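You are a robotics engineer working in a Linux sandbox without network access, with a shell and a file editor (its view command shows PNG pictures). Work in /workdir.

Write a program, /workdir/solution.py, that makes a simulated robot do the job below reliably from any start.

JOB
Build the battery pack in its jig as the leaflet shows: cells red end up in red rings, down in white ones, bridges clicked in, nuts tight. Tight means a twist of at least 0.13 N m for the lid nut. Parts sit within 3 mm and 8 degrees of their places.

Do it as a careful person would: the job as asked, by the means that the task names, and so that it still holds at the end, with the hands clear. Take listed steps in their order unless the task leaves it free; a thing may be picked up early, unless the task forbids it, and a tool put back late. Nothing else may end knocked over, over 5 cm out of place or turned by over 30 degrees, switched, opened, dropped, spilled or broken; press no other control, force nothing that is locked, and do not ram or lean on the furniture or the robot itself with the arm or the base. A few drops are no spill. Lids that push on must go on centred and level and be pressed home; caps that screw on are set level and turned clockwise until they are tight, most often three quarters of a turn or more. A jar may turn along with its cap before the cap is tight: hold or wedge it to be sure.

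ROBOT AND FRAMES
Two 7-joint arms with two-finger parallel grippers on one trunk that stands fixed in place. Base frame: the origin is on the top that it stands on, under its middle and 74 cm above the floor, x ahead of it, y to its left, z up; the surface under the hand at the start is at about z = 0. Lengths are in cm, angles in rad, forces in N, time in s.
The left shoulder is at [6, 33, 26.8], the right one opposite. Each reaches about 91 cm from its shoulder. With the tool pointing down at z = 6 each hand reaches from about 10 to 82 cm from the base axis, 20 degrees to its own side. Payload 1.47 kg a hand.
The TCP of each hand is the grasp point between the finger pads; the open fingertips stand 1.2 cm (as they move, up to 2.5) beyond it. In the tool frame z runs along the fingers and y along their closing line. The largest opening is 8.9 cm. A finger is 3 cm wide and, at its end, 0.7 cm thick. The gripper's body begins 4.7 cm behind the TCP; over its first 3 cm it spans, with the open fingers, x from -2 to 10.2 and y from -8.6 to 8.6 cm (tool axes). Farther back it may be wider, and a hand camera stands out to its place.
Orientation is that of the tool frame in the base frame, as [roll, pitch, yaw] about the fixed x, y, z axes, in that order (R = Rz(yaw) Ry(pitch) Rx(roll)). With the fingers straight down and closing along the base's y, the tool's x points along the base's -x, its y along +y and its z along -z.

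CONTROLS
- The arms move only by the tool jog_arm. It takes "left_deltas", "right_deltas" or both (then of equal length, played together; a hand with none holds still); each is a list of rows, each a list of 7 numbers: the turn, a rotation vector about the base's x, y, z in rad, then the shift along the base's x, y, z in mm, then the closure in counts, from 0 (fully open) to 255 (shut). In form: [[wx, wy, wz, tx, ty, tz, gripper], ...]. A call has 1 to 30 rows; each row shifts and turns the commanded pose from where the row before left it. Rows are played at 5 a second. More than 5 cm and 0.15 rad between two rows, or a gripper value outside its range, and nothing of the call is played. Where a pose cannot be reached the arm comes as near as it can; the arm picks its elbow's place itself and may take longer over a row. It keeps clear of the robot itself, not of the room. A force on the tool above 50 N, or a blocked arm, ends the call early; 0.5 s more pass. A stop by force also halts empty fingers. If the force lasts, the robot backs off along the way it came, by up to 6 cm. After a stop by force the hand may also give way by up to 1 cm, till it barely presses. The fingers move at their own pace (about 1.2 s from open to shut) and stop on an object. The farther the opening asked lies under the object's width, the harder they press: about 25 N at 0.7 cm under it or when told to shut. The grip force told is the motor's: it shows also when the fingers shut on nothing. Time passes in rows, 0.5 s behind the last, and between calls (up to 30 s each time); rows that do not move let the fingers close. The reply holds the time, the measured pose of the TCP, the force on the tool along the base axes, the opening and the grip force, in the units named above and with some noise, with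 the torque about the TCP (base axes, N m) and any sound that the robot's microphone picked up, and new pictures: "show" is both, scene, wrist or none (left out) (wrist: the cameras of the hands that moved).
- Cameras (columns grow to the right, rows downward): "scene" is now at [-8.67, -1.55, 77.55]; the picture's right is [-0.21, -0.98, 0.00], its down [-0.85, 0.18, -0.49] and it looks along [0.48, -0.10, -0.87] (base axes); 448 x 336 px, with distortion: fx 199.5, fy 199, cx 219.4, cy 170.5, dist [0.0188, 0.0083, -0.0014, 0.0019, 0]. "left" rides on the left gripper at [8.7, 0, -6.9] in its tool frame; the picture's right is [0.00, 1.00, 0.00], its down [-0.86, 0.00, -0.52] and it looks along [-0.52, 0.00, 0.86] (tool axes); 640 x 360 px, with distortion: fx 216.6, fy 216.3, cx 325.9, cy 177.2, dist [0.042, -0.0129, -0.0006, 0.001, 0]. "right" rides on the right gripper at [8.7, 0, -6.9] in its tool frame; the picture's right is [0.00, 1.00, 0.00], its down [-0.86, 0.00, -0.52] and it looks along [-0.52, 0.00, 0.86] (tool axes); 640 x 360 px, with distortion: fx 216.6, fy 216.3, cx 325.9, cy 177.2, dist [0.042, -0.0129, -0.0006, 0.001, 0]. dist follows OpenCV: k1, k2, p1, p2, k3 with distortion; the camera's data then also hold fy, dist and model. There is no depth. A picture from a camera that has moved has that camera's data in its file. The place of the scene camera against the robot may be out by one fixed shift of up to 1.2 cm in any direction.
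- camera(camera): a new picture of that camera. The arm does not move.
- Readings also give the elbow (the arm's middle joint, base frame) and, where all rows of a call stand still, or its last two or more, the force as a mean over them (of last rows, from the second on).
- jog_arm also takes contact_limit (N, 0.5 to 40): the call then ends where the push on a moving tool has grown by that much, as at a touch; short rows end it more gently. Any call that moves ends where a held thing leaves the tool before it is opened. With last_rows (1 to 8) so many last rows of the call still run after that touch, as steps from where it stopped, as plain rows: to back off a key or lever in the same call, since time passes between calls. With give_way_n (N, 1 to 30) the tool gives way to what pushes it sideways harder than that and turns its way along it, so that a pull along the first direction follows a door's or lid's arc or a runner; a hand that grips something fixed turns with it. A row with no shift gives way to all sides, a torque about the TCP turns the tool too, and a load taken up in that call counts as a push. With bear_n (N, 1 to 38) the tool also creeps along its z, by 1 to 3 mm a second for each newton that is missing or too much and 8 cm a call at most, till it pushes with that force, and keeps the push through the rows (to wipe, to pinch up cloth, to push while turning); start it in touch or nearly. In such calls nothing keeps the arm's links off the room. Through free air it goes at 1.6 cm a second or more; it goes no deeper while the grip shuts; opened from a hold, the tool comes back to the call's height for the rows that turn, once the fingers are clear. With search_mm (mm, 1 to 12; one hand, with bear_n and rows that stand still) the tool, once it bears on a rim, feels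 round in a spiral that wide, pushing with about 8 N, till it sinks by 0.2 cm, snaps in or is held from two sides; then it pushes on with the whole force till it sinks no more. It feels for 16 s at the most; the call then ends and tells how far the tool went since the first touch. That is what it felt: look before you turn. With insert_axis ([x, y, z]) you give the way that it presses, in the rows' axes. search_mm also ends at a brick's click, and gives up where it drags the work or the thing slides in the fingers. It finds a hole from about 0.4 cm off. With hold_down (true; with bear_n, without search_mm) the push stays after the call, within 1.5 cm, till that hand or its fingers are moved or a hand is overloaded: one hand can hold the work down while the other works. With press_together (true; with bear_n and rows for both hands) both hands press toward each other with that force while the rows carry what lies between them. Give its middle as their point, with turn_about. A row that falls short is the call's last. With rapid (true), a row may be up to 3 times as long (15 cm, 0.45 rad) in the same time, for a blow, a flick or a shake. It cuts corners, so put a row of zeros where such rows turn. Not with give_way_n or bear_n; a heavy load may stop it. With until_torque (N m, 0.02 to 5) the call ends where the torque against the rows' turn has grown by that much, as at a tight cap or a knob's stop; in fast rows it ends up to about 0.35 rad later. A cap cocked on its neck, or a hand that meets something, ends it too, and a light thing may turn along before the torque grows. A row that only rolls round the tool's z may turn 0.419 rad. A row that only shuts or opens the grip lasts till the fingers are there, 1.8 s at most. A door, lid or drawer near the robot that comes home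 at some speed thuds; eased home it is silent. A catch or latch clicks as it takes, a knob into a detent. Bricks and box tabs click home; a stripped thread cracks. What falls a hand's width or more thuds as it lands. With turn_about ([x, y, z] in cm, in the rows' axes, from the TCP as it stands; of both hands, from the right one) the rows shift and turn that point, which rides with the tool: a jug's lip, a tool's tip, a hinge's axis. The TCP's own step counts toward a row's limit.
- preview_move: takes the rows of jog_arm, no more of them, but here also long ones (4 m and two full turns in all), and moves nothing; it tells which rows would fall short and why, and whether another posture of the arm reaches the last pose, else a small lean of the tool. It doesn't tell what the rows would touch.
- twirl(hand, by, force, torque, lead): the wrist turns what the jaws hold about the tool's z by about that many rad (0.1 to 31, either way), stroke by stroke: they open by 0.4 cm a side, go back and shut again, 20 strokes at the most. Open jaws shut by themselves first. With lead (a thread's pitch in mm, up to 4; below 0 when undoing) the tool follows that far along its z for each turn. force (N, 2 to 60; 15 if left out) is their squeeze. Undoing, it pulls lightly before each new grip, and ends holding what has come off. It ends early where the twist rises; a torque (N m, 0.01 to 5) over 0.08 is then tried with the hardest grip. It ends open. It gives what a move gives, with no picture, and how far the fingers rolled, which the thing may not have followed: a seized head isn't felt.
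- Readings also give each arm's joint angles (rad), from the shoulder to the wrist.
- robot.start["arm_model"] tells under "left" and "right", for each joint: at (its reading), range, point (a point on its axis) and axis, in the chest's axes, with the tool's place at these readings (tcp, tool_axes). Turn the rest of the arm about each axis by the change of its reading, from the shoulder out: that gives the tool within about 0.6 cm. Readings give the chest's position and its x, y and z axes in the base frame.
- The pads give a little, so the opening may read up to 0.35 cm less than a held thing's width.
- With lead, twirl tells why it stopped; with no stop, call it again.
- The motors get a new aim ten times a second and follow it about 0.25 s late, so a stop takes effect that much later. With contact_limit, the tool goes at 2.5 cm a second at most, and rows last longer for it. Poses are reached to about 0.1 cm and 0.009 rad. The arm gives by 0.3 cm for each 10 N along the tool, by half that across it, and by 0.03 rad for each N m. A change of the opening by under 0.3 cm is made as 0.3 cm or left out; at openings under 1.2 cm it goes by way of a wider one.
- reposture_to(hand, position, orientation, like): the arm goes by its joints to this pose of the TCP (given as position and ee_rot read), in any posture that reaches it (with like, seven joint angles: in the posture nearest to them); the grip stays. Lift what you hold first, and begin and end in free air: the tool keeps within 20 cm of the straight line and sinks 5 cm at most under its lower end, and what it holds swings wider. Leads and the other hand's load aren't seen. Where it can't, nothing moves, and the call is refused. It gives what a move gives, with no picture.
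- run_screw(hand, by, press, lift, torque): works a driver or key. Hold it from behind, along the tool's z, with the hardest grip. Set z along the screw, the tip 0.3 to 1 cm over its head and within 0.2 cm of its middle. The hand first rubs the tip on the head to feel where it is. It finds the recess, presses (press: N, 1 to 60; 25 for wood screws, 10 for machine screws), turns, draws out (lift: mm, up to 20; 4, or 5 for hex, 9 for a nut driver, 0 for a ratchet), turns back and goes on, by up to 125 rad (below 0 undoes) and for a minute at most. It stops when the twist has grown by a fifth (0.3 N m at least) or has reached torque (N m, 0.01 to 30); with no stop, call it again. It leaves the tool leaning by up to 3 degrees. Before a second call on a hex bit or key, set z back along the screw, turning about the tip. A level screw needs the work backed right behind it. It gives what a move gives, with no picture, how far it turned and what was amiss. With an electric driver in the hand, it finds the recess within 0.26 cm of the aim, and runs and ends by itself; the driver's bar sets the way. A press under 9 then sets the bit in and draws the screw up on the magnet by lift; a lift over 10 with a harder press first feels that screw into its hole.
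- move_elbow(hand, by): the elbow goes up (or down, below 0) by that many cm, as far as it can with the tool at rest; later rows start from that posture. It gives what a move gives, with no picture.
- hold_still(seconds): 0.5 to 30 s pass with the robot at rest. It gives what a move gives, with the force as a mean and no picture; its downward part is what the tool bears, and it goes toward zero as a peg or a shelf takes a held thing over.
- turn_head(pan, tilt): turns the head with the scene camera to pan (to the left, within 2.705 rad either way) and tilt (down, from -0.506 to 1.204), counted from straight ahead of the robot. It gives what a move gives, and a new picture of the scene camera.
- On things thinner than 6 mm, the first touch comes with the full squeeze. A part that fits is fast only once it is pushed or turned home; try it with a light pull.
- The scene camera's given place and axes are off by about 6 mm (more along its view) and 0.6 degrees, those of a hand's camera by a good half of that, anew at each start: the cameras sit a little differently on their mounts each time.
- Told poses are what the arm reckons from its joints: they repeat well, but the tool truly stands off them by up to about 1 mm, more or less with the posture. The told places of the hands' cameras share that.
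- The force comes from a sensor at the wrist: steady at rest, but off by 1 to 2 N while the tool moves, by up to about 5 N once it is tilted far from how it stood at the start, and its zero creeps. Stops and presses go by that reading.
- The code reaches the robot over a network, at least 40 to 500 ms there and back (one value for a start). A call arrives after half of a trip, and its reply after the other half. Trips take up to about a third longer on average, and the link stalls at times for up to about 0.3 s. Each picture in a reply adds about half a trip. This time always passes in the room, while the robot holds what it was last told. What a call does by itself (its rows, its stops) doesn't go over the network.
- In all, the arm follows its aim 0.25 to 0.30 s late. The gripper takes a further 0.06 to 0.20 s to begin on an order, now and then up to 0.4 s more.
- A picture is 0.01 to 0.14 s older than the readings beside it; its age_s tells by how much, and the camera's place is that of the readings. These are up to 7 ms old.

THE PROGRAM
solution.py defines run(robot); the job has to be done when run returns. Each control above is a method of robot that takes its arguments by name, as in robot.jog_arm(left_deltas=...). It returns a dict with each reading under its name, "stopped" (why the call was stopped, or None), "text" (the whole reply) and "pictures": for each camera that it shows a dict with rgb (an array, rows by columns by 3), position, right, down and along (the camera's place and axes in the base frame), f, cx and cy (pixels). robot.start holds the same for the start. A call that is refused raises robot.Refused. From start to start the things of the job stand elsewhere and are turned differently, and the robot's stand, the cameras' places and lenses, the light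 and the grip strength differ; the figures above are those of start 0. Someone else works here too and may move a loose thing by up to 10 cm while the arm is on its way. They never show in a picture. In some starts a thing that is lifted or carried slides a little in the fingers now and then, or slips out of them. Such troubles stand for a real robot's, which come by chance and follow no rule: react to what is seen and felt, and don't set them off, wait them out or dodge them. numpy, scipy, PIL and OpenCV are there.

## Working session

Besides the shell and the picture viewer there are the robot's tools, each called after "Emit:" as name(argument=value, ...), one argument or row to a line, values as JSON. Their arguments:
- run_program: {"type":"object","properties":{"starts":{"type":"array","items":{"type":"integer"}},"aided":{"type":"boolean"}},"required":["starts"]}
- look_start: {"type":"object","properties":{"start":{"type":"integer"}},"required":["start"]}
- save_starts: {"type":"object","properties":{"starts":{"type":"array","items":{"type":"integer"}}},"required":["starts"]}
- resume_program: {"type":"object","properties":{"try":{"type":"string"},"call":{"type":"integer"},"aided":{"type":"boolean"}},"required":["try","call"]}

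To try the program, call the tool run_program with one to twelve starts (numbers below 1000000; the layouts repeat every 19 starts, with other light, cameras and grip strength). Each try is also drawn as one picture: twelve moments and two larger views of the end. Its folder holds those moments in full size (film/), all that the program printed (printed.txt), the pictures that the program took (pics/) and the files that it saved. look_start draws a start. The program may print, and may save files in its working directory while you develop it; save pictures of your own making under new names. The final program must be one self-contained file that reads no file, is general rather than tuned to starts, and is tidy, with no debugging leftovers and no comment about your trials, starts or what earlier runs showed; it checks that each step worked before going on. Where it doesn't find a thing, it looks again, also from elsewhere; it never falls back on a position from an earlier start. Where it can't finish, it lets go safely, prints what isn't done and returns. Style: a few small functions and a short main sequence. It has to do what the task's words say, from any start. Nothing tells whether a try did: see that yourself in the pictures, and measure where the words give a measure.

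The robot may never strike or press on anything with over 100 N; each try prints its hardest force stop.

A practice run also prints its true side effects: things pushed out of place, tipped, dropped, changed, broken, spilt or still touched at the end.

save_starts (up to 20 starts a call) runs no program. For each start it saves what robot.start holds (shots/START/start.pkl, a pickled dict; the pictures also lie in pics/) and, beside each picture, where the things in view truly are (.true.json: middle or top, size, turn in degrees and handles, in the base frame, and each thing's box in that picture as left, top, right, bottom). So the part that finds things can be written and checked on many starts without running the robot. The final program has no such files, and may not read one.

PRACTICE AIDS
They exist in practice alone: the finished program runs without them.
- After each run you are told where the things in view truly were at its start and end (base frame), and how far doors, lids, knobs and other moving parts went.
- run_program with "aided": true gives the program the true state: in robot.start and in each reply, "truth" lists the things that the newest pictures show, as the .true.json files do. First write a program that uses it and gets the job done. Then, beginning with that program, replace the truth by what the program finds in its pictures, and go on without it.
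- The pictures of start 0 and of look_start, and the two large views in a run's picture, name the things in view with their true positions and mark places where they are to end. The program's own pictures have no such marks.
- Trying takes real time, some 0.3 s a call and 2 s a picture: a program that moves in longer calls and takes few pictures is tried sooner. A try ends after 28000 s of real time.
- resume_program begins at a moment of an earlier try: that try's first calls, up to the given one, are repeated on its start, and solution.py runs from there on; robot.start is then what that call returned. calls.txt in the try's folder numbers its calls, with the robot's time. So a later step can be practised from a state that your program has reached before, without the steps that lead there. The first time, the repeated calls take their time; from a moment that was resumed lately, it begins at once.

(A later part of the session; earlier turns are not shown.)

```bash
cd /workdir && cat src/50_bench.py src/60_finding.py src/70_planning.py
```

```text
# ---------------------------------------------------------------- the bench, and moving and looking over it

GRAIN = 0.25                     # of the maps of the table


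class Bench:
    """The arms and what is known of the table: the jig, the pack with what is built into it, and what lies loose."""

    def __init__(self, robot):
        readings = dict(robot.start)
        self.arms = left, right = [Arm(robot, side, readings) for side in ("left", "right")]
        left.other, right.other = right, left
        self.jig = self.pack = shift((28, 0, PLATE)) @ spin(-np.pi / 2)     # where to look first
        self.stack = None
        self.built, self.parts = [], []
        self.lost = []           # parts that could not be had where they were thought to be

    def ground(self, points):
        """Height of the table under points, with room kept round the leaflet, the bag and the walls."""
        along, ahead, _ = np.moveaxis(apply(inv(self.jig), points), -1, 0)
        height = np.where((abs(along) < 30) & (abs(ahead) < 12), PLATE, 0.0)
        for _, x, y, half_x, half_y, _, _, high in STANDS:
            height = np.where((abs(along - x) < half_x) & (abs(ahead - y) < half_y), PLATE + high, height)
        height = np.where((abs(along) < 33) & (ahead > 16.5), np.minimum((ahead - 14.5) * 1.4, 28), height)
        height = np.where((along > 38) & (abs(ahead - 4) < 14), 13, height)
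        return np.where((along > 63) | (ahead > 38), 40, height)

    def floor(self, ceiling):
        """A function that gives the height of what could bear something at points, if it is under the ceiling."""
        def cells(points):
            return tuple(np.moveaxis(np.clip(points[..., :2] / GRAIN + 300.5, 0, 599).astype(int), -1, 0))

        tops, obstacles = np.zeros((600, 600), "f4"), self.obstacles()
        np.maximum.at(tops, cells(obstacles), obstacles[:, 2])
        for operation in (cv2.MORPH_CLOSE, cv2.MORPH_OPEN):
            tops = cv2.morphologyEx(tops, operation, np.ones((3, 3)))
        tops *= tops < ceiling
        return lambda points: np.maximum(self.ground(points), tops[cells(points)])

    def surroundings(self, arm, others=None):
        """Balls that an arm has to keep off: the mast, the wall to the right and the other arm, as in a posture."""
        balls = arm.other.chain.balls(arm.other.joints if others is None else others)[0]
        return np.vstack([MAST, [*apply(self.jig, (1059, 0, 30)), 1000], balls + [0, 0, 0, MARGIN]])

    def bodies(self, without=None):
        fixed = [(JIG, self.jig), (self.stack, self.pack)] if self.stack else []
        return fixed + [(part.kind.shape, part.frame) for part in self.parts if part is not without]

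    def obstacles(self, without=None):
        return np.vstack([apply(frame, shape.skin(0.3)) for shape, frame in self.bodies(without)])

    def lose(self, part):
        self.parts.remove(part)
        self.lost.append(part)

    def loose(self, kind):
        return [part for part in self.parts if part.kind is kind]

    def missing(self, kind):
        return kind.count - self.built.count(kind) - len(self.loose(kind))


def check(stopped):
    if stopped:
        raise Trouble(stopped)


def aloft(bench, arm, frame, extra=0.0):
    """The pose raised until the hand and its load clear everything on the table."""
    points = apply(frame, arm.hull())
    return raised(frame, max((np.maximum(bench.ground(points) + 3, CRUISE) + extra - points[:, 2]).max(), 0))


def route(bench, arm, goal):
    """Poses up, across and over the goal, the posture there, and whether the arm follows them with ease."""
    start, end = aloft(bench, arm, arm.tool), aloft(bench, arm, goal)
    first = arm.chain.solve(start[None], arm.joints, 10, easing=0.5)[0][0]
    (last,), (reached,) = arm.chain.postures(end[None])
    if not reached:
        raise Trouble("a pose is out of reach")
    between = arm.chain.tools(np.linspace(first, last, int(abs(last - first).max() / 0.28) + 2))[1:-1]
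    between[:, 0, 3] = np.minimum(between[:, 0, 3], bench.jig[0, 3] + 16)
    frames = [start, *(aloft(bench, arm, frame) for frame in between), end]
    postures = [arm.joints]
    for frame in (*frames, goal):
        postures.append(arm.chain.solve(frame[None], postures[-1], 4)[0])
    others = bench.surroundings(arm)
    strains = arm.chain.strain(np.vstack(postures[2:]), others)
    best = arm.chain.strain(arm.chain.postures(goal[None])[0], others)[0]
    return frames, last, np.isfinite(strains).all() and strains[-1] < best + 2


def travel(bench, arm, goal, **options):
    """Takes the tool up, over everything and down to the goal."""
    arm.shunned.append(goal)
    frames, posture, easy = route(bench, arm, goal)
    if not easy:
        check(arm.glide(aloft(bench, arm, frames[0], 5)))
        check(arm.reposture(aloft(bench, arm, frames[-1], 5), posture))
        frames = frames[-1:]
    check(arm.glide(frames[0], *frames, frames[-1], goal, **options))
    if not near(arm.tool, goal, 0.6, 0.06):
        check(arm.glide(goal, **options))
    if not near(arm.tool, goal, 0.6, 0.06):
        raise Trouble("the arm fell short of a pose")
    arm.shunned.pop()


def park(bench, arm):
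    if not arm.parked:
        rest = arm.rest
        travel(bench, arm, arm.chain.tools(rest)[0])
        if abs(arm.joints - rest)[0, 0] > 0.25:
            check(arm.reposture(arm.tool, rest[0]))
        arm.parked = True


def strains(bench, arm, tools):
    """How awkward it is for the arm to reach each tool pose with the other one parked, and the wrist's angles."""
    joints, reached = arm.chain.postures(tools)
    costs = arm.chain.strain(joints, bench.surroundings(arm, arm.other.rest))
    for frame in arm.shunned:
        costs += 3 * np.exp(-(((tools - frame)[:, :3] * [1.5, 1.5, 1.5, 0.1]) ** 2).sum((1, 2)))
    return np.where(reached, costs, np.inf), joints[:, 6]


def vantage(bench, arm, target, distance, yaw):
    """The cost of an easy tool pose that views the target from about that distance and side, and the pose."""
    choices = list(itertools.product((0, -0.4, 0.4, -0.8, 0.8, -1.6, 1.6), (0.15, -0.1, 0.4, -0.35, 0.6)))
    frames = []
    for swing, tilt in choices:
        turn = rot(Z * (yaw + swing)) @ DOWN @ rot(Y * tilt)
        frames.append(aloft(bench, arm, pose(turn, target - turn @ (EYE + distance * GAZE))))
    costs = strains(bench, arm, np.array(frames))[0] + abs(np.array(choices) - [0, 0.15]) @ [4, 4]
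    return costs.min(), frames[costs.argmin()]


def picture(bench, arm):
    """The view of the arm's camera, from the last reply if that has one."""
    pictures = arm.readings["pictures"]
    if arm.side not in pictures:
        pictures = arm.call("camera", camera=arm.side)["pictures"]
    view = View(pictures[arm.side], arm.mount, arm.grey)
    view.hand = [(arm.hand, arm.tool)]
    view.scene = bench.bodies()
    view.balance(apply(bench.jig, np.mgrid[-29:30, -11:12, 0:1].reshape(3, -1).T))
    arm.grey = view.grey
    return view


def look(bench, arms, target, distance, yaw):
    """A view of the target by whichever of the arms gets one more easily."""
    (cost, frame), arm = min(((vantage(bench, arm, target, distance, yaw), arm) for arm in arms),
                             key=lambda choice: choice[0][0] + 3 * choice[1].parked)
    if np.isinf(cost):
        raise Trouble("there is no view of a place")
    park(bench, arm.other)
    arm.aim_width(OPEN)
    travel(bench, arm, frame, show="wrist")
    return picture(bench, arm)


def glimpses(bench, sights):
    """Views of targets, each from a distance and a side, but for those that cannot be had."""
    for sight in sights:
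        with contextlib.suppress(Trouble):
            yield look(bench, bench.arms, *sight)


# ---------------------------------------------------------------- finding things

SURE = 0.3                       # the least merit of a fit that counts


def stencil(solids, yaw):
    """A filter that answers to the outline of some solids from above, at a turn."""
    dims = np.array([solid[1:6] for solid in solids])
    reach = int((norm(abs(dims[:, :2]) + dims[:, 2:4]).max() + 1) / GRAIN)
    spots = np.mgrid[-reach:reach + 1, -reach:reach + 1].transpose(1, 2, 0) * GRAIN @ rot(Z * yaw)[:2, :2]
    beyond = np.min([beyond_outline(spots[..., 0] - x, spots[..., 1] - y, *size) for x, y, *size in dims], 0)
    inside, round_it = beyond < 0, (beyond > 0.3) & (beyond < 1)
    return (inside / inside.sum() - 0.7 * round_it / round_it.sum()).astype("f4")


def guesses(bench, views, kind, count, middle, reach, ceiling=0):
    """Rough poses at which the views show a kind's colours, for each way it can lie on what is under the ceiling."""
    spots = np.mgrid[-reach[0]:reach[0]:GRAIN, -reach[1]:reach[1]:GRAIN, 0:1][..., 0].transpose(1, 2, 0)
    spots += middle
    ground = bench.ground(spots)
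    overhang = np.ones([int(1.3 * kind.shape.high[0] / GRAIN)] * 2)
    spots[..., 2] = cv2.dilate(np.where(ground < 2, bench.floor(ceiling)(spots), 0), overhang)
    layers = {colour: [view.unexplained(colour) for view in views] for colour in kind.keys}

    @functools.cache
    def heat(colour, height):
        total = sum(cv2.remap(layer, view.project(spots + Z * height).astype("f4"), None, cv2.INTER_LINEAR)
                    for view, layer in zip(views, layers[colour]))
        return total[..., 0] / (total[..., 1] + 0.3) * (ground < 2)

    found = []
    for rest in kind.rests:
        keys = [[solid for solid in kind.shape.placed(rest) if solid[0] == colour] for colour in kind.keys]
        heats = [heat(colour, round(max(high - 0.2, low) if high - low < 2.5 else (low + high) / 2, 1))
                 for (colour, *_, low, high), *_ in keys]
        half_x, half_y = keys[0][0][3:5]
        yaws = np.arange(12 if abs(half_x - half_y) > 0.1 else 1) * np.pi / 12
        scores = np.array([np.mean([cv2.filter2D(layer, -1, stencil(key, yaw)) for key, layer in zip(keys, heats)], 0)
                           for yaw in yaws])
        for _ in range(count):
            turn, row, column = np.unravel_index(scores.argmax(), scores.shape)
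            found.append((scores.max(), shift(spots[row, column]) @ spin(yaws[turn]) @ rest))
            scores[:, norm(spots - spots[row, column]) < 0.5 + max(half_x, half_y) * 0.6] = 0
    return [frame for score, frame in found if score > 0.15]


def find_pack(bench, view):
    """Finds the lower holder by its rings, which are all bright in red light. Tells whether it did."""
    holder = lower_holder(["unknown"] * 6)
    spots = np.mgrid[-4:4.1:0.2, -3:3.1:0.2].transpose(1, 2, 0)
    radii = norm(spots[:, :, None] - POCKETS).min(2)
    pattern = (np.exp(-((radii - 1.12) / 0.25) ** 2) + 0.4 * (radii < 0.45)).astype("f4")
    spots = np.mgrid[-30:30:0.2, -20:20:0.2, RING_TOP:2][..., 0].transpose(1, 2, 0)
    matches = []
    for yaw in np.arange(-0.6, 0.61, 0.1):
        frame = bench.pack @ spin(yaw)
        scores = cv2.matchTemplate(view.colour_at(view.project(apply(frame, spots)))[..., 0], pattern,
                                   cv2.TM_CCOEFF_NORMED)
        row, column = np.unravel_index(scores.argmax(), scores.shape)
        matches.append((scores.max(), frame @ shift(spots[row + 20, column + 15] * [1, 1, 0])))
    score, frame = max(matches, key=lambda match: match[0])
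    if score > 0.3:
        bench.jig = bench.pack = fit(holder, [view], frame, (0.3, 0.3, 0, 0, 0, 0.1), (3, 2))[0]
    return score > 0.3


def ring_colours(views, pack):
    """The colour of each pocket's ring."""
    rings = apply(pack, [circle(24) * 1.12 + [x, y, RING_TOP] for x, y in POCKETS])
    redness = np.median([tone(view.colour_at(view.project(rings)))[..., 0] for view in views], (0, 2))
    return ["red" if value > 0.27 else "white" for value in redness]


def calibrate(bench, arm, views):
    """Finds how the camera sits on the hand, and the pack's exact pose, from views all round. Tells if it did."""
    def place(numbers):
        mount = arm.mount @ pose(rot(numbers[3:6]), numbers[:3])
        return bench.pack @ shift([*numbers[6:8], 0]) @ spin(numbers[8]), [view.told @ mount for view in views]

    for view in views:
        view.scene = []
    for solids, reaches in (((), (10, 5)), (bench.stack.solids, (3, 2, 2))):
        shape = Shape(PLATE_TOP, *solids, ground="mat")
        numbers, support = adjust(shape, views, place, [0.4] * 3 + [0.006] * 3 + [0.5, 0.5, 0.03], reaches)
        bench.jig = bench.pack = place(numbers)[0]
        arm.mount = arm.mount @ pose(rot(numbers[3:6]), numbers[:3])
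    return support > 0.5


def best_views(views, shape, frame, count=3):
    """The few views that show most of a posed shape, from as near as can be."""
    points = apply(frame, shape.skin(1.0))
    worth = [view.sees(points, 0).mean() / norm(view.camera[:3, 3] - frame[:3, 3]) for view in views]
    return [views[index] for index in np.argsort(worth)[::-1][:count] if worth[index] > 0.005]


def settled(bench, kind, frame):
    """The pose in which a part comes to rest if it is laid level where it is, the nearest way up."""
    turn, middle = frame[:3, :3], apply(frame, kind.shape.middle)
    ups = [rest[2, :3] for rest in kind.rests] + [unit(turn[2] * [1, 1, 0])] * (kind in (CELLS, NUTS))
    up = turn @ max(ups, key=lambda up: up @ turn[2])
    turn = rot(unit(np.cross(up, Z)) * angle(up, Z)) @ turn
    points = kind.shape.skin(0.2) - kind.shape.middle
    lowest = (points @ turn[2]).min()
    points = points[points @ turn[2] < max(0, lowest + 0.9)]
    floor = bench.floor(middle[2] + lowest + kind.shape.radius * np.sin(angle(up, Z)) + 0.6)
    for step in (0.1, 0.03, 0.01):
        tips = Rotation.from_rotvec(np.vstack([0 * Z, circle(12) * step])).as_matrix()
        for _ in range(8):
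            offsets = points @ (tips @ turn).swapaxes(1, 2)
            heights = (floor(offsets + middle) - offsets[..., 2]).max(1) + 0.02 * step * (np.arange(13) > 0)
            turn, middle[2] = tips[heights.argmin()] @ turn, heights.min()
            if not heights.argmin():
                break
    return pose(turn, middle - turn @ kind.shape.middle)


def examine(bench, views, kind, frame, reach):
    """Fits a part within reach pixels of a pose, at rest on the table if it may be. Gives a merit and its pose."""
    views, support = best_views(views, kind.shape, frame), 0.0
    for reaches in ((reach, reach // 2 + 1), (2, 2)) * bool(views):
        frame, support = fit(kind.shape, views, settled(bench, kind, frame), (0.6, 0.6, 0, 0, 0, 0.25), reaches)
    merit = support * colouring(kind.shape, views, frame)
    if not 0.08 < merit < 0.65:
        return merit, frame
    free, support = fit(kind.shape, views, frame, (0.4, 0.4, 0.4, 0.25, 0.25, 0.2), (reach, reach // 2 + 1, 3, 2))
    free_merit = support * colouring(kind.shape, views, free)
    return (merit, frame) if merit > free_merit - 0.15 else (free_merit, free)


def adopt(bench, views, kind, starts):
    """Adds to the bench the missing parts of a kind that the views show near the given poses."""
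    for view in views:
        view.scene = bench.bodies()
    fitted = [examine(bench, views, kind, frame, 6) for frame in starts]
    for merit, frame in sorted(fitted, key=lambda result: -result[0]):
        core = apply(frame, kind.shape.middles[:1])
        apart = all(shape.distance(apply(inv(other), core)) > 0.1 for shape, other in bench.bodies()[1:])
        doubts = sum(norm(part.middle - apply(frame, kind.shape.middle)) < 1.5 for part in bench.lost)
        if bench.missing(kind) and merit > SURE + min(0.1 * doubts, 0.3) and apart:
            bench.parts.append(Part(kind, frame))


def spot(bench, views):
    """Adds to the bench all the missing parts that the views show. One that was lost may lie on top of things."""
    if bench.missing(CELLS):
        adopt(bench, views, CELLS, [bench.jig @ shift([*cup, 0]) @ rest for cup in CUPS for rest in CELLS.rests[:2]])
    for kind in KINDS:
        if bench.missing(kind):
            for view in views:
                view.scene = bench.bodies()
            count, middle = bench.missing(kind) + (kind is NUTS), apply(bench.jig, (0, -9, 0))
            adopt(bench, views, kind, [frame for ceiling in ((0, 3, CRUISE) if bench.lost else (0,))
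                                       for frame in guesses(bench, views, kind, count, middle, (28, 50), ceiling)])


def search(bench, kinds):
    """Looks all over the table, until no part of these kinds is missing."""
    places = [(-20, -14, np.pi), (-26, 3, 0), (0, -20, np.pi), (0, 7, 0), (26, 3, 0), (20, -14, np.pi), (-42, -6, 0)]
    sights = ((apply(bench.jig, (x, y, 0)), 30, yaw) for x, y, yaw in places if any(map(bench.missing, kinds)))
    views = []
    for view in glimpses(bench, sights):
        views.append(view)
        spot(bench, views[-3:])


def survey(bench):
    """Finds the pack, calibrates both hand cameras on it and finds the parts. Gives the rings' colours."""
    for step in ((0, 0, 0), (-14, 0, 0), (14, 0, 0), (0, 10, 0)):
        view = look(bench, bench.arms[1:], apply(bench.jig, step), 40, 0)
        if find_pack(bench, view):
            break
    else:
        raise Trouble("the lower holder was not found")
    bench.stack, views = lower_holder(ring_colours([view], bench.pack)), []
    for arm in bench.arms[::-1]:
        side = arm.outward
        for distance in (27, 33):
            own = [look(bench, [arm], apply(bench.jig, (side * x, y, 0)), distance, side * yaw)
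                   for x, y, yaw in ((-8, 0, 0), (-2, -7, np.pi / 2), (-8, -2, np.pi))]
            if calibrate(bench, arm, own):
                break
        views += own
    colours = ring_colours(views, bench.pack)
    bench.stack = lower_holder(colours)
    spot(bench, views)
    search(bench, KINDS)
    return colours


# ---------------------------------------------------------------- choosing grasps

WIDE, NARROW = 1.1, 0.5          # by how much the fingers open round a part to take it, and to let it go

Move = collections.namedtuple("Move", "cost arm part turn grasp goal")


def crowding(bench, tool, width, play, obstacles):
    """The cost of how near the hand comes to the table and the obstacles: inf where it would touch."""
    tips = np.mgrid[-1.5:1.6:0.5, -1:2:2, 1:2].reshape(3, -1).T * [1, (width + play) / 2 + 0.7, tip_reach(width)]
    points = apply(tool, np.vstack([gripper(width).corners, tips]))
    room = (points[:, 2] - bench.ground(points)).min()
    if room > 0.12:
        points = apply(inv(tool), obstacles)
        points = points[(points[:, 2] < 3.5) & (norm(points[:, :2]) < 12)]
        room = min(room, gripper(round(width + play, 1)).distance(points))
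    return 2.5 * np.exp(-room / 0.25) if room > 0.12 else np.inf


def leaning(tools):
    """The cost of each tool pose's lean from straight down."""
    return np.where(tools[:, 2, 2] < -0.25, 4 * (1 + tools[:, 2, 2]), np.inf)


def efforts(bench, arms, tools, width, play, obstacles):
    """For each arm and tool pose, the cost of getting there and the wrist's angle."""
    costs, wrists = np.tile(leaning(tools), (len(arms), 1)), np.zeros((len(arms), len(tools)))
    for index in np.flatnonzero(np.isfinite(costs[0])):
        costs[:, index] += crowding(bench, tools[index], width, play, obstacles)
    free = np.isfinite(costs[0])
    for row, arm in enumerate(arms if free.any() else ()):
        over = np.array([aloft(bench, arm, tool) for tool in tools[free]])
        strain, wrist = (found.reshape(2, -1) for found in strains(bench, arm, np.vstack([tools[free], over])))
        costs[row, free] += strain.mean(0)
        wrists[row, free] = wrist[0]
    return costs, wrists


def plan(bench, parts, goals, grasps):
    """The easiest move that carries one of the parts to one of the goals by one of the grasps, or None."""
    moves = [Move(np.inf, *[None] * 5)]
    obstacles = {part: bench.obstacles(part) for part in parts}
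    for grasp, part in itertools.product(grasps, parts):
        starts, ends = part.frame @ part.kind.turns @ grasp.frame, goals @ grasp.frame
        if grasp.cost + leaning(starts).min() + leaning(ends).min() >= moves[-1].cost - 1:
            continue
        takes, before = efforts(bench, bench.arms, starts, grasp.width, WIDE, obstacles[part])
        if np.isfinite(takes).any():
            puts, after = efforts(bench, bench.arms, ends, grasp.width, NARROW, obstacles[part])
            takes += [[arm.parked] + 0.15 * abs(wrists - arm.joints[0, 6]) for arm, wrists in zip(bench.arms, before)]
            costs = grasp.cost + takes[..., None] + puts[:, None] + 0.2 * abs(before[..., None] - after[:, None])
            side, turn, goal = np.unravel_index(costs.argmin(), costs.shape)
            if costs.min() < moves[-1].cost:
                moves.append(Move(costs.min(), bench.arms[side], part, part.kind.turns[turn], grasp, goals[goal]))
    return moves[-1] if len(moves) > 1 else None


def berths(bench, kind, rest, without=None):
    """Poses, turned every way, at a few free and flat places where a part can be set down."""
    radius = norm(apply(rest, kind.shape.corners)[:, :2] - apply(rest, kind.shape.middle)[:2]).max()
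    spots = apply(bench.jig, np.mgrid[-27:28:3, -18:10:1.5, 0:1].reshape(3, -1).T)
    heights = bench.ground(spots[:, None] + np.vstack([circle(24) * (radius + 0.6), circle(24) * radius / 2]))
    room = cKDTree(bench.obstacles(without)[:, :2]).query(spots[:, :2])[0]
    worth = np.minimum(room, radius + 7) - 0.12 * norm(spots[:, :2] - [30, 0]) - np.maximum(22 - spots[:, 0], 0)
    worth[(np.ptp(heights, axis=1) > 0) | (room < radius + 0.6)] = -np.inf
    found = []
    for _ in range(3):
        best = worth.argmax()
        place = [*spots[best, :2], heights[best, 0]]
        found += [shift(place) @ turn @ shift(apply(rest, kind.shape.middle) * [-1, -1, 0]) @ rest
                  for turn in SPINS[::2] if np.isfinite(worth[best])]
        worth[norm(spots - spots[best]) < 9] = -np.inf
    return np.array(found).reshape(-1, 4, 4)


def meeting(bench, giver, given, taken):
    """The cost and the pose of a part at which two hands can hold it in the air by these two grasps."""
    across = unit(given[:3, 2] - taken[:3, 2])
    down = unit(np.cross(np.cross(across, given[:3, 2] + taken[:3, 2] - 0.01 * given[:3, 0]), across))
    basis = np.array([np.cross(across, down), across, down]) * [[giver.outward], [-giver.outward], [-1]]
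    frames = np.array([pose(rot(Z * yaw) @ rot(Y * roll) @ basis, (ahead, 0, 27))
                       for yaw in (0, -0.4, 0.4) for roll in np.arange(-3, 3, 0.5) for ahead in (34, 44)])
    costs, postures = 0, []
    for arm, grasp in ((giver, given), (giver.other, taken)):
        joints, reached = arm.chain.postures(frames @ grasp)
        costs += np.where(reached, arm.chain.strain(joints, bench.surroundings(arm, arm.other.rest)), np.inf)
        postures.append(arm.chain.balls(joints))
    room = np.minimum(gaps(postures[0][:, :18], postures[1]), gaps(postures[0], postures[1][:, :18]))
    costs[room < MARGIN + 0.5] = np.inf
    return costs.min(), frames[costs.argmin()]


def plan_handover(bench, part, rest):
    """A move that carries a part into the air, and the grasp by which the other hand can set it down so."""
    kind, obstacles, takes, plans = part.kind, bench.obstacles(part), [], []
    for grasp in kind.grasps:
        costs = efforts(bench, bench.arms, part.frame @ kind.turns @ grasp.frame, grasp.width, WIDE, obstacles)[0]
        takes += [Move(grasp.cost + row.min(), arm, part, kind.turns[row.argmin()], grasp, None)
                  for arm, row in zip(bench.arms, costs) if np.isfinite(row.min())]
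    upright = [grasp for grasp in kind.grasps if (rest @ grasp.frame)[2, 2] < -0.99 and grasp.cost < 2.5]
    pairs = itertools.product(takes, upright, kind.turns[::max(1, len(kind.turns) // 8)])
    for take, grasp, turn in sorted(pairs, key=lambda pair: pair[0].cost + pair[1].cost):
        between = inv(take.grasp.frame) @ turn @ grasp.frame
        points = apply(between, gripper(round(grasp.width + WIDE, 1)).skin(0.6))
        room = gripper(round(take.grasp.width + NARROW, 1)).distance(points)
        if room > 0.5 and len(plans) < 10:
            cost, frame = meeting(bench, take.arm, take.grasp.frame, turn @ grasp.frame)
            if np.isfinite(cost):
                plans.append((take._replace(cost=take.cost + grasp.cost + cost + 1 / room, goal=frame),
                              grasp._replace(frame=turn @ grasp.frame)))
    return min(plans, key=lambda choice: choice[0].cost, default=(None, None))
```

```bash
cd /workdir && cat src/80_handling.py src/90_building.py src/dev.py
```

```text
# ---------------------------------------------------------------- taking and setting down

def backed(tool, distance=1.5):
    return tool @ shift(-Z * distance)


def aim(arm, goal):
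    """Brings the tool to a pose nearby as exactly as the arm can."""
    for _ in range(3):
        if not near(arm.tool, goal, 0.07, 0.01):
            check(arm.glide(goal))


def refresh(bench, arm, part):
    """Fits a part anew to the hand's picture, unless it is hidden. Tells whether it still lies about as was thought."""
    view, kind, old = picture(bench, arm), part.kind, part.frame
    bench.lose(part)
    view.scene = bench.bodies()
    points = apply(old, kind.shape.skin(1.0))
    sights = points - view.camera[:3, 3]
    if np.mean(view.depth(unit(sights), view.scene) < norm(sights) - 1) < 0.6:
        merit, frame = examine(bench, [view], kind, old, 8)
        if merit < 0.65:
            starts = guesses(bench, [view], kind, 1, part.middle, (5, 5), points[:, 2].min() + 0.6)
            others = [examine(bench, [view], kind, start, 8) for start in starts]
            merit, frame = max([(merit + 0.08, frame), *others], key=lambda result: result[0])
        if merit < SURE + 0.08:
            raise Trouble(f"a {kind.name} is not where it was")
        part.frame = frame
    bench.parts.append(bench.lost.pop())
    return near(part.frame, old, 1.2, 0.2)


def grip(arm, kind, frame, width):
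    """Shuts the fingers on a part at a pose and makes sure that they hold it."""
    stopped = arm.set_width(0)
    if stopped or abs(arm.width - width) > 0.4:
        arm.set_width(max(width, arm.width) + NARROW)
        raise Trouble(f"the fingers missed a {kind.name}")
    arm.load, arm.source = Part(kind, inv(arm.tool) @ frame), frame


def take(bench, move):
    """Looks closely at the move's part and takes it. Tells whether it did; if not, the move needs a new plan."""
    arm, part, grasp = move.arm, move.part, move.grasp
    park(bench, arm.other)
    arm.aim_width(grasp.width + WIDE)
    travel(bench, arm, raised(backed(part.frame @ move.turn @ grasp.frame), 4.5), show="wrist")
    if not refresh(bench, arm, part):
        return False
    tool = part.frame @ move.turn @ grasp.frame
    if np.isinf(crowding(bench, raised(tool, 0.05), grasp.width, WIDE - 0.2, bench.obstacles(part))):
        return False
    aim(arm, raised(backed(tool), 4.5))
    bench.lose(part)
    arm.shunned.append(tool)
    check(arm.glide(backed(tool), tool, pace=0.5, contact_limit=6))
    grip(arm, part.kind, part.frame @ move.turn, grasp.width)
    arm.shunned.pop()
    bench.lost.pop()
    check(arm.glide(raised(arm.tool, 2), pace=0.7))
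    return True


def inspect(bench, arm):
    """Finds from the hand's picture how its part lies in the fingers, where it may have slid. Gives the view."""
    view, kind, held = picture(bench, arm), arm.load.kind, arm.held
    spread = (0.07, 0.15, 0.4, 0.01, 0.03, 0.015)
    fits = [fit(kind.shape, [view], raised(held, -slide), spread, (8, 4, 2), arm.tool[:3, :3])
            for slide in (0, 0.7, 1.4, 2.1)]
    frame, support = max(fits, key=lambda result: result[1] - 0.08 * offset(result[0], held)[0])
    if arm.width < 0.6 or support < 0.3:
        raise Trouble(f"a {kind.name} is not in the hand as it was")
    slide = (apply(held, kind.shape.middle) - apply(frame, kind.shape.middle))[2]
    arm.load.frame = inv(arm.tool) @ raised(frame, slide * (abs(slide) < 0.45))
    view.scene.append((kind.shape, frame))
    return view


def let_go(arm):
    """Opens the fingers a little and draws them off the part."""
    arm.load = None
    check(arm.set_width(arm.width + NARROW))
    check(arm.glide(backed(arm.tool), raised(backed(arm.tool), 5), pace=1.5, show="wrist"))


def set_down(bench, arm, goals):
    """Sets the held part down at the easiest of some poses."""
    kind, grasp = arm.load.kind, inv(arm.load.frame)
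    tools = np.array([raised(goal @ grasp, 0.3) for goal in goals]).reshape(-1, 4, 4)
    costs, wrists = efforts(bench, [arm], tools, round(arm.width, 1), NARROW, bench.obstacles())
    costs += 0.2 * abs(wrists - arm.joints[0, 6])
    if np.isinf(costs.min(initial=np.inf)):
        raise Trouble(f"there is no place to set a {kind.name} down")
    tool = tools[costs.argmin()]
    travel(bench, arm, raised(tool, 2.5))
    arm.glide(raised(tool, -0.9), pace=0.2, contact_limit=4)
    bench.parts.append(Part(kind, goals[costs.argmin()]))
    let_go(arm)


def hand_over(bench, move, grasp):
    """Passes the part that the move's arm holds to the other hand."""
    giver, taker = move.arm, move.arm.other
    travel(bench, giver, move.goal @ move.grasp.frame, show="wrist")
    inspect(bench, giver)
    tool = giver.held @ grasp.frame
    taker.aim_width(grasp.width + WIDE)
    travel(bench, taker, backed(tool, 14))
    check(taker.glide(backed(tool, 3), pace=2))
    aim(taker, backed(tool, 3))
    check(taker.glide(tool, pace=0.4, contact_limit=6))
    grip(taker, giver.load.kind, giver.held, grasp.width)
    giver.load = None
    check(giver.set_width(giver.width + NARROW))
    check(giver.glide(backed(giver.tool, 14), pace=1.5))
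    park(bench, giver)


def relay(bench, parts, rest):
    """Moves one of the parts to where it lies free and the right way up, or at least more nearly so."""
    part = min(parts, key=lambda part: angle(part.frame[2, :3], rest[2, :3]))
    kind, askew = part.kind, angle(part.frame[2, :3], rest[2, :3])
    for lean in [0] + [lean for lean in (0.52, 1.83) if kind is NUTS and lean < askew - 0.4]:
        leant = grounded(kind.shape, pose(rot(Y * lean)) @ rest)
        move = plan(bench, [part], berths(bench, kind, leant, part), kind.grasps)
        if move:
            if take(bench, move):
                set_down(bench, move.arm, berths(bench, kind, leant))
            return
    move, grasp = plan_handover(bench, part, rest)
    if not move:
        bench.lose(part)
        raise Trouble(f"there is no way to take a {kind.name}")
    if take(bench, move):
        hand_over(bench, move, grasp)
        set_down(bench, move.arm.other, berths(bench, kind, rest))


def recover(bench):
    """After a trouble, sets down what a hand still holds and lifts both hands clear."""
    for arm in sorted(bench.arms, key=lambda arm: arm.load is not None):
        if arm.load:
            arm.call("hold_still", seconds=1.5)
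        if arm.load and arm.width > 0.6:
            rest = max(arm.load.kind.rests, key=lambda rest: rest[2, :3] @ arm.held[2, :3])
            set_down(bench, arm, [*berths(bench, arm.load.kind, rest), arm.source])
        if arm.load:
            bench.lost.append(Part(arm.load.kind, arm.held))
        arm.load = None
        if not arm.parked:
            check(arm.glide(backed(arm.tool), aloft(bench, arm, backed(arm.tool))))


# ---------------------------------------------------------------- building the pack

TIGHT = 0.17                     # N m, with a margin over the 0.13 that the job asks for
RUN_ON = 14                      # rad; leaves a nut just short of the lid, which a single tight nut would lever up
NUT_SEATS = [shift([x, 0, 10]) for x in ENDS]


def locate_pack(bench, view):
    """Fits the pack anew to a view, since it has some play in the jig."""
    view.scene = view.scene[2:]
    pack, support = fit(bench.stack, [view], bench.pack, (0.2, 0.2, 0, 0, 0, 0.01), (5, 3, 2))
    if support > 0.4:
        bench.pack = pack


def line_up(bench, arm, seat):
    """Measures the held part and the pack from one picture, and brings the part right over its seat."""
    kind = arm.load.kind
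    over = aloft(bench, arm, bench.pack @ seat @ inv(arm.load.frame))
    aside = over[:3, 1] * np.sign(over[:3, 1] @ [-1, 0.1, 0]) * 7 * (kind.shape.radius > 5)
    travel(bench, arm, shift(aside) @ over, show="wrist")
    locate_pack(bench, inspect(bench, arm))
    tool = bench.pack @ seat @ inv(arm.load.frame)
    check(arm.glide(aloft(bench, arm, tool)))
    check(arm.glide(raised(tool, kind.rim + 0.8), contact_limit=10))
    aim(arm, raised(tool, kind.rim + 0.8))


def above_seat(bench, arm, seat):
    middle = arm.load.kind.shape.middle
    return (apply(arm.held, middle) - apply(bench.pack @ seat, middle))[2]


def lower(bench, arm, seat, force):
    """Lowers the held part until it touches. Gives its height over its seat."""
    stopped = arm.glide(raised(arm.tool, -above_seat(bench, arm, seat) - 0.5), pace=0.2, contact_limit=force)
    if stopped and "force on the tool changed" not in stopped:
        raise Trouble(stopped)
    return above_seat(bench, arm, seat)


def bear(arm, force, steps=(np.zeros(6),) * 6, **options):
    """Presses straight down. Tells whether a search found its hole."""
    stopped = arm.play(steps, bear_n=force, insert_axis=[0, 0, -1], **options) or ""
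    if "left the tool" in stopped:
        raise Trouble(stopped)
    return "it sank" in stopped


def lead_in(bench, arm, seat, force, height):
    """Leads the held part to within a height of its seat under a light press, feeling for the way if it catches."""
    if lower(bench, arm, seat, force / 2 + 1) > height:
        bear(arm, force)
    if above_seat(bench, arm, seat) > height and bear(arm, force, search_mm=4):
        return True
    return above_seat(bench, arm, seat) < height


def slide_home(bench, arm, seat):
    """Lowers a part that needs no force into its seat."""
    for _ in range(2):
        if lower(bench, arm, seat, 7) < 0.55:
            return True
        bear(arm, 9, search_mm=5)
    return above_seat(bench, arm, seat) < 0.55


def click_home(bench, arm, seat):
    """Brings a bridge's pins into their holes and presses until it snaps."""
    arm.heard = ""
    if not lead_in(bench, arm, seat, 9, 0.33):
        return False
    if "snap" not in arm.heard:
        bear(arm, 20)
    if "snap" not in arm.heard:
        let_go(arm)
        raise Trouble("a bridge did not click in")
    return True


def load_borne(arm):
    """The downward pull on the hand at rest."""
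    arm.call("hold_still", seconds=0.6)
    return -arm.read("mean force")[2]


def twirl(arm, by):
    """Turns the nut between the fingers clockwise. Tells whether it got tight."""
    arm.load = None
    arm.aim_width(NUTS.grasps[0].width + WIDE)
    stopped = arm.call("twirl", hand=arm.side, by=by, lead=0.7, torque=TIGHT)["stopped"] or ""
    if "nothing" in stopped:
        raise Trouble(stopped)
    return "rose to the torque" in stopped


def screw_on(bench, arm, seat):
    """Starts a nut on its rod under a light press, tries it with a light pull and runs it most of the way down."""
    free = load_borne(arm)
    if not lead_in(bench, arm, seat, 4, 0.5):
        return False
    room = int((2.9 + arm.outward * arm.joints[0, 6]) / 0.3)
    step = np.r_[arm.tool[:3, 2] * 0.3, 0, 0, 0]
    bear(arm, 4, [-step] * (7 - room) + [step] * 7 + [0 * step], give_way_n=3,
         turn_about=(arm.held - arm.tool)[:3, 3].tolist())
    check(arm.glide(raised(arm.tool, 0.3), pace=0.15))
    if load_borne(arm) < free + 0.7:
        return False
    check(arm.glide(raised(arm.tool, -0.25), pace=0.15))
    twirl(arm, RUN_ON)
    return True


def reach_into(bench, kind, seat, grasp, play):
    """Brings a hand over a part that stands in its seat. Gives the arm and its pose at the grasp."""
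    move = plan(bench, [Part(kind, bench.pack @ seat)], bench.pack @ seat @ kind.turns, [grasp])
    if not move:
        raise Trouble(f"a {kind.name} cannot be reached in its seat")
    arm, tool = move.arm, inv(bench.pack) @ move.goal @ grasp.frame
    park(bench, arm.other)
    arm.aim_width(grasp.width + play)
    travel(bench, arm, raised(bench.pack @ tool, 3), show="wrist")
    locate_pack(bench, picture(bench, arm))
    aim(arm, raised(bench.pack @ tool, 2))
    return arm, bench.pack @ tool


def press_in(bench, seat):
    """Presses on a bridge that seems to stand in its seat. Tells whether it is right down after that."""
    grasp = Grasp(0, pose(DOWN, Z * (BRIDGE.high[2] + tip_reach(0) + 0.3)), 0.0)
    arm, tool = reach_into(bench, BRIDGES, seat, grasp, 0)
    arm.glide(raised(tool, -0.5), pace=0.2, contact_limit=4)
    bear(arm, 28)
    height = (arm.tool - tool)[2, 3] + 0.3
    let_go(arm)
    return height < 0.15


def tighten(bench, seat):
    """Turns a nut that is on its rod until it is tight. Tells whether it got so."""
    grasp = NUTS.grasps[0]
    grasp = grasp._replace(frame=raised(grasp.frame, 0.15))
    arm, tool = reach_into(bench, NUTS, seat, grasp, WIDE)
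    check(arm.glide(tool, pace=0.4, contact_limit=6))
    tight = any(twirl(arm, 20) for _ in range(3))
    let_go(arm)
    return tight


def seated(bench, views, kind, seat):
    """Whether the views show a part of the kind in its seat."""
    place = bench.pack @ seat
    frame, support = fit(kind.shape, views, place, (0.15, 0.15, 0.15, 0.02, 0.02, 0.03), (5, 3, 2))
    return support * colouring(kind.shape, views, frame) > SURE and offset(frame, place)[0] < 0.5


def regain(bench, kind, seat):
    """Looks for a part that has gone missing. Tells whether it is in its seat."""
    targets = [part.middle * [1, 1, 0] for part in bench.lost[-1:]] + [(bench.pack @ seat)[:3, 3]]
    views = list(glimpses(bench, itertools.product(targets, [22], (0, np.pi))))
    if seated(bench, views[-2:], kind, seat) and (kind is not BRIDGES or press_in(bench, seat)):
        return True
    spot(bench, views)
    search(bench, [kind])
    return False


def attempt(bench, kind, seat):
    """Takes one step toward having a part of the kind in its seat. Tells whether it is there."""
    if bench.missing(kind) and regain(bench, kind, seat):
        return True
    if not bench.loose(kind):
        raise Trouble(f"no {kind.name} was found")
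    parts = [part for part in bench.loose(kind) if norm((part.middle - bench.pack[:3, 3])[:2] / [4.2, 7]) < 1]
    parts = parts or bench.loose(kind)
    level = [part for part in parts if kind is not NUTS or part.frame[2, 2] > 0.998]
    grasps = [grasp for grasp in kind.grasps
              if grasp.cost < (0.1 if kind is NUTS else 3) and (seat @ grasp.frame)[2, 2] < -0.8]
    move = plan(bench, level, bench.pack @ seat @ kind.turns, grasps)
    if not move:
        relay(bench, parts, kind.rests[int(seat[2, 2] < 0)])
        return False
    turned = inv(bench.pack) @ move.goal
    if not take(bench, move):
        return False
    if abs(move.arm.width - move.grasp.width) > 0.13:
        raise Trouble(f"a {kind.name} lies askew in the fingers")
    home = {BRIDGES: click_home, NUTS: screw_on}.get(kind, slide_home)
    for _ in range(3):
        line_up(bench, move.arm, turned)
        if home(bench, move.arm, turned):
            let_go(move.arm)
            if not seated(bench, [picture(bench, move.arm)], kind, seat):
                raise Trouble(f"a {kind.name} is not seen in its place")
            return True
    raise Trouble(f"a {kind.name} did not go into its place")


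def insist(bench, trials, step, *arguments):
    """Repeats a step until it tells that it is done, clearing the hands after each trouble. Tells whether it did."""
    troubled = False
    for _ in range(trials):
        try:
            if troubled:
                recover(bench)
            troubled = False
            if step(bench, *arguments):
                return True
        except Trouble as trouble:
            troubled = True
            print(f"Trying again: {str(trouble).split(';')[0]}.")
    return False


def seats(colours):
    """Each step of the leaflet: a kind of part and its seat in the pack's frame."""
    cells = [(CELLS, shift([*pocket, 0.4]) @ CELLS.rests[colour != "red"]) for pocket, colour in zip(POCKETS, colours)]
    bridges = [(BRIDGES, shift([x, 0, 6.9]) @ spin(np.pi / 2)) for x, _ in POCKETS[:3]]
    nuts = [(NUTS, seat) for seat in NUT_SEATS]
    return [*cells, (UPPERS, raised(UP, 5.9)), *bridges, (BOARDS, raised(UP, 8.4)), (LIDS, raised(UP, 8.6)), *nuts]


def build(bench):
    """Goes through the leaflet's steps."""
    for kind, seat in seats(survey(bench)):
        if not insist(bench, 14, attempt, kind, seat):
            raise Trouble(f"a {kind.name} could not be fitted")
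        bench.stack = Shape(*bench.stack.solids, *kind.shape.placed(seat))
        bench.built.append(kind)
    for seat in NUT_SEATS[::-1]:
        if not insist(bench, 3, tighten, seat):
            raise Trouble("a nut did not get tight")


def withdraw(bench):
    """Sets down whatever is held and takes both hands out of the way."""
    recover(bench)
    for arm in bench.arms:
        park(bench, arm)
    return True


def run(robot):
    bench = Bench(robot)
    try:
        build(bench)
        print("The pack is built.")
    except Trouble as trouble:
        left = [kind.name for kind in KINDS if bench.built.count(kind) < kind.count]
        print(f"Stopped because {trouble}. Not done: {', '.join(left + ['tightening the nuts'])}.")
    insist(bench, 3, withdraw)


import pickle, time, traceback
np.set_printoptions(precision=2, suppress=True, linewidth=200)
DEV = dict(bench=None, n=0, skip_nuts=SKIP)
def log(*a):
    b = DEV['bench']
    with open('log.txt', 'a') as f: print(f"{b.arms[0].readings['clock']:6.1f} #{DEV['n']}", *a, file=f)
NAMES = {CELLS: 'pack cell', UPPERS: 'upper cell holder', BRIDGES: 'contact bridge', BOARDS: 'protection board', LIDS: 'pack lid', NUTS: 'lid nut'}
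def vs_truth(kind, frame):
    m = apply(frame, kind.shape.middle); T = DEV['bench'].arms[0].readings.get('truth') or []
    T = [t for t in T if t['name'] == NAMES[kind]]; s = f"{kind.name} {m} t{np.degrees(angle(frame[:3,2],Z)):.0f} y{np.degrees(heading(frame[:3,0])):.1f}"
    if T:
        t = min(T, key=lambda t: norm(m - t['centre'])); s += f" err {m - t['centre']} t{t['tilt']} y{t['yaw']}"
    return s
def wrap(name, after=None, before=None):
    f = globals()[name]
    def g(*a, **k):
        pre = before(*a, **k) if before else None
        try: r = f(*a, **k)
        except Trouble as e:
            log(name, 'TROUBLE', e); raise
        if after: after(r, pre, *a, **k)
        return r
    globals()[name] = g
_call = Arm.call
def call(self, control, **k):
    DEV['n'] += 1; r = _call(self, control, **k); h = [l for l in r['text'].splitlines() if l.startswith('heard') or 'since the first' in l]
    with open('replies.txt', 'a') as f: print(f"#{DEV['n']}", self.side, control, {a: (len(b) if 'deltas' in a else b) for a, b in k.items()}, r['text'], file=f)
    if r.get('stopped') or h or control in ('reposture_to', 'twirl'):
        log('   ', self.side, control, {a: b for a, b in k.items() if a in ('contact_limit', 'bear_n', 'search_mm')}, str(r.get('stopped'))[:70], *h, self.tool[:3, 3], 'F', self.read('ft_force'), 'w', self.width)
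    return r
Arm.call = call
_init = Bench.__init__
def init(self, robot): _init(self, robot); DEV['bench'] = self
Bench.__init__ = init
def keep(view, _, bench, arm):
    st = dict(pic=arm.readings['pictures'][arm.side], mount=arm.mount, grey=view.grey, tool=arm.tool, width=arm.width, side=arm.side, jig=bench.jig, pack=bench.pack,
              stack=bench.stack and bench.stack.solids, parts=[(p.kind.name, p.frame) for p in bench.parts], load=arm.load and (arm.load.kind.name, arm.load.frame), truth=arm.readings.get('truth'))
    st['pic'] = dict(st['pic'], rgb=cv2.imencode('.jpg', st['pic']['rgb'], [1, 97, cv2.IMWRITE_JPEG_SAMPLING_FACTOR, cv2.IMWRITE_JPEG_SAMPLING_FACTOR_444])[1])
    pickle.dump(st, open(f"v{DEV['n']}.pkl", 'wb'))
wrap('picture', keep)
_fit, _col = fit, colouring
def fit(*a, **k):
    r = _fit(*a, **k); DEV['sup'] = DEV.get('sup', [])[-3:] + [round(r[1], 2)]; return r
def colouring(*a, **k):
    DEV['col'] = _col(*a, **k); return DEV['col']
def lean(T): return round(np.degrees(angle(T[:3, 2], -Z)))
def desc(m): return m and f"{m.arm.side} cost {m.cost:.1f} g{m.grasp.cost:.1f} w{m.grasp.width} lean {lean(m.part.frame@m.turn@m.grasp.frame)},{lean(m.goal@m.grasp.frame)} yaw {np.degrees(heading((m.part.frame@m.turn@m.grasp.frame)[:3,0])):.0f},{np.degrees(heading((m.goal@m.grasp.frame)[:3,0])):.0f} from {m.part.middle}"
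wrap('calibrate', lambda r, _, b, arm, v: log('calibrate', arm.side, r, b.pack[:2, 3], f'{np.degrees(heading(b.pack[:3,0])):.2f}', arm.mount[:3, 3], np.degrees(rotvec(arm.mount[:3, :3]))))
wrap('spot', lambda r, old, b, v: [log('spot', len(v), 'missing', [k.name for k in KINDS if b.missing(k)])] + [log('   new', vs_truth(p.kind, p.frame).split(' err')[0]) for p in b.parts if p not in old], lambda b, v: list(b.parts))
wrap('plan', lambda r, *a: log('plan', desc(r)))
wrap('plan_handover', lambda r, *a: log('plan_handover', desc(r[0])))
wrap('refresh', lambda r, old, b, arm, p: log('refresh', r, np.round(offset(old, p.frame), 2), DEV['sup'], vs_truth(p.kind, p.frame)), lambda b, arm, p: p.frame)
wrap('grip', lambda r, _, arm, *a: log('grip', arm.width))
wrap('inspect', lambda r, old, b, arm: log('inspect', (arm.load.frame - old)[:3, 3], np.degrees(rotvec(arm.load.frame[:3, :3] @ old[:3, :3].T)), DEV['sup'], vs_truth(arm.load.kind, arm.held)), lambda b, arm: arm.load.frame)
wrap('line_up', lambda r, old, b, arm, seat: log('line_up pack', b.pack[:2, 3], f'{np.degrees(heading(b.pack[:3,0])):.2f}', DEV['sup'][-1], 'resid', (arm.held - b.pack @ seat)[:2, 3]), lambda b, arm, seat: b.pack)
wrap('lower', lambda r, *a: log(f'lower {r:.2f}'))
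wrap('seated', lambda r, _, b, v, kind, seat: log('SEATED', r, DEV['sup'][-1], round(DEV['col'], 2), vs_truth(kind, b.pack @ seat)))
for name in ('set_down', 'hand_over', 'recover', 'search', 'press_in', 'tighten', 'regain'): wrap(name, before=lambda *a, name=name: log(name))
wrap('attempt'); wrap('travel')
if DEV['skip_nuts']:
    _seats = seats
    def seats(c): return _seats(c)[:-2]
_run = run
def run(robot):
    t0 = time.time()
    try: _run(robot)
    except Exception: log(traceback.format_exc()); print(traceback.format_exc()[-600:])
    print('real', round(time.time() - t0), 'built', len(DEV['bench'].built))
wrap('load_borne', lambda r, *a: log(f'borne {r:.2f}'))
wrap('press_in', lambda r, *a: log('press_in', r))
wrap('lead_in', lambda r, _, b, arm, seat, *a: log('lead_in', r, f'{above_seat(b, arm, seat):.2f}', arm.read('ft_force')))
```

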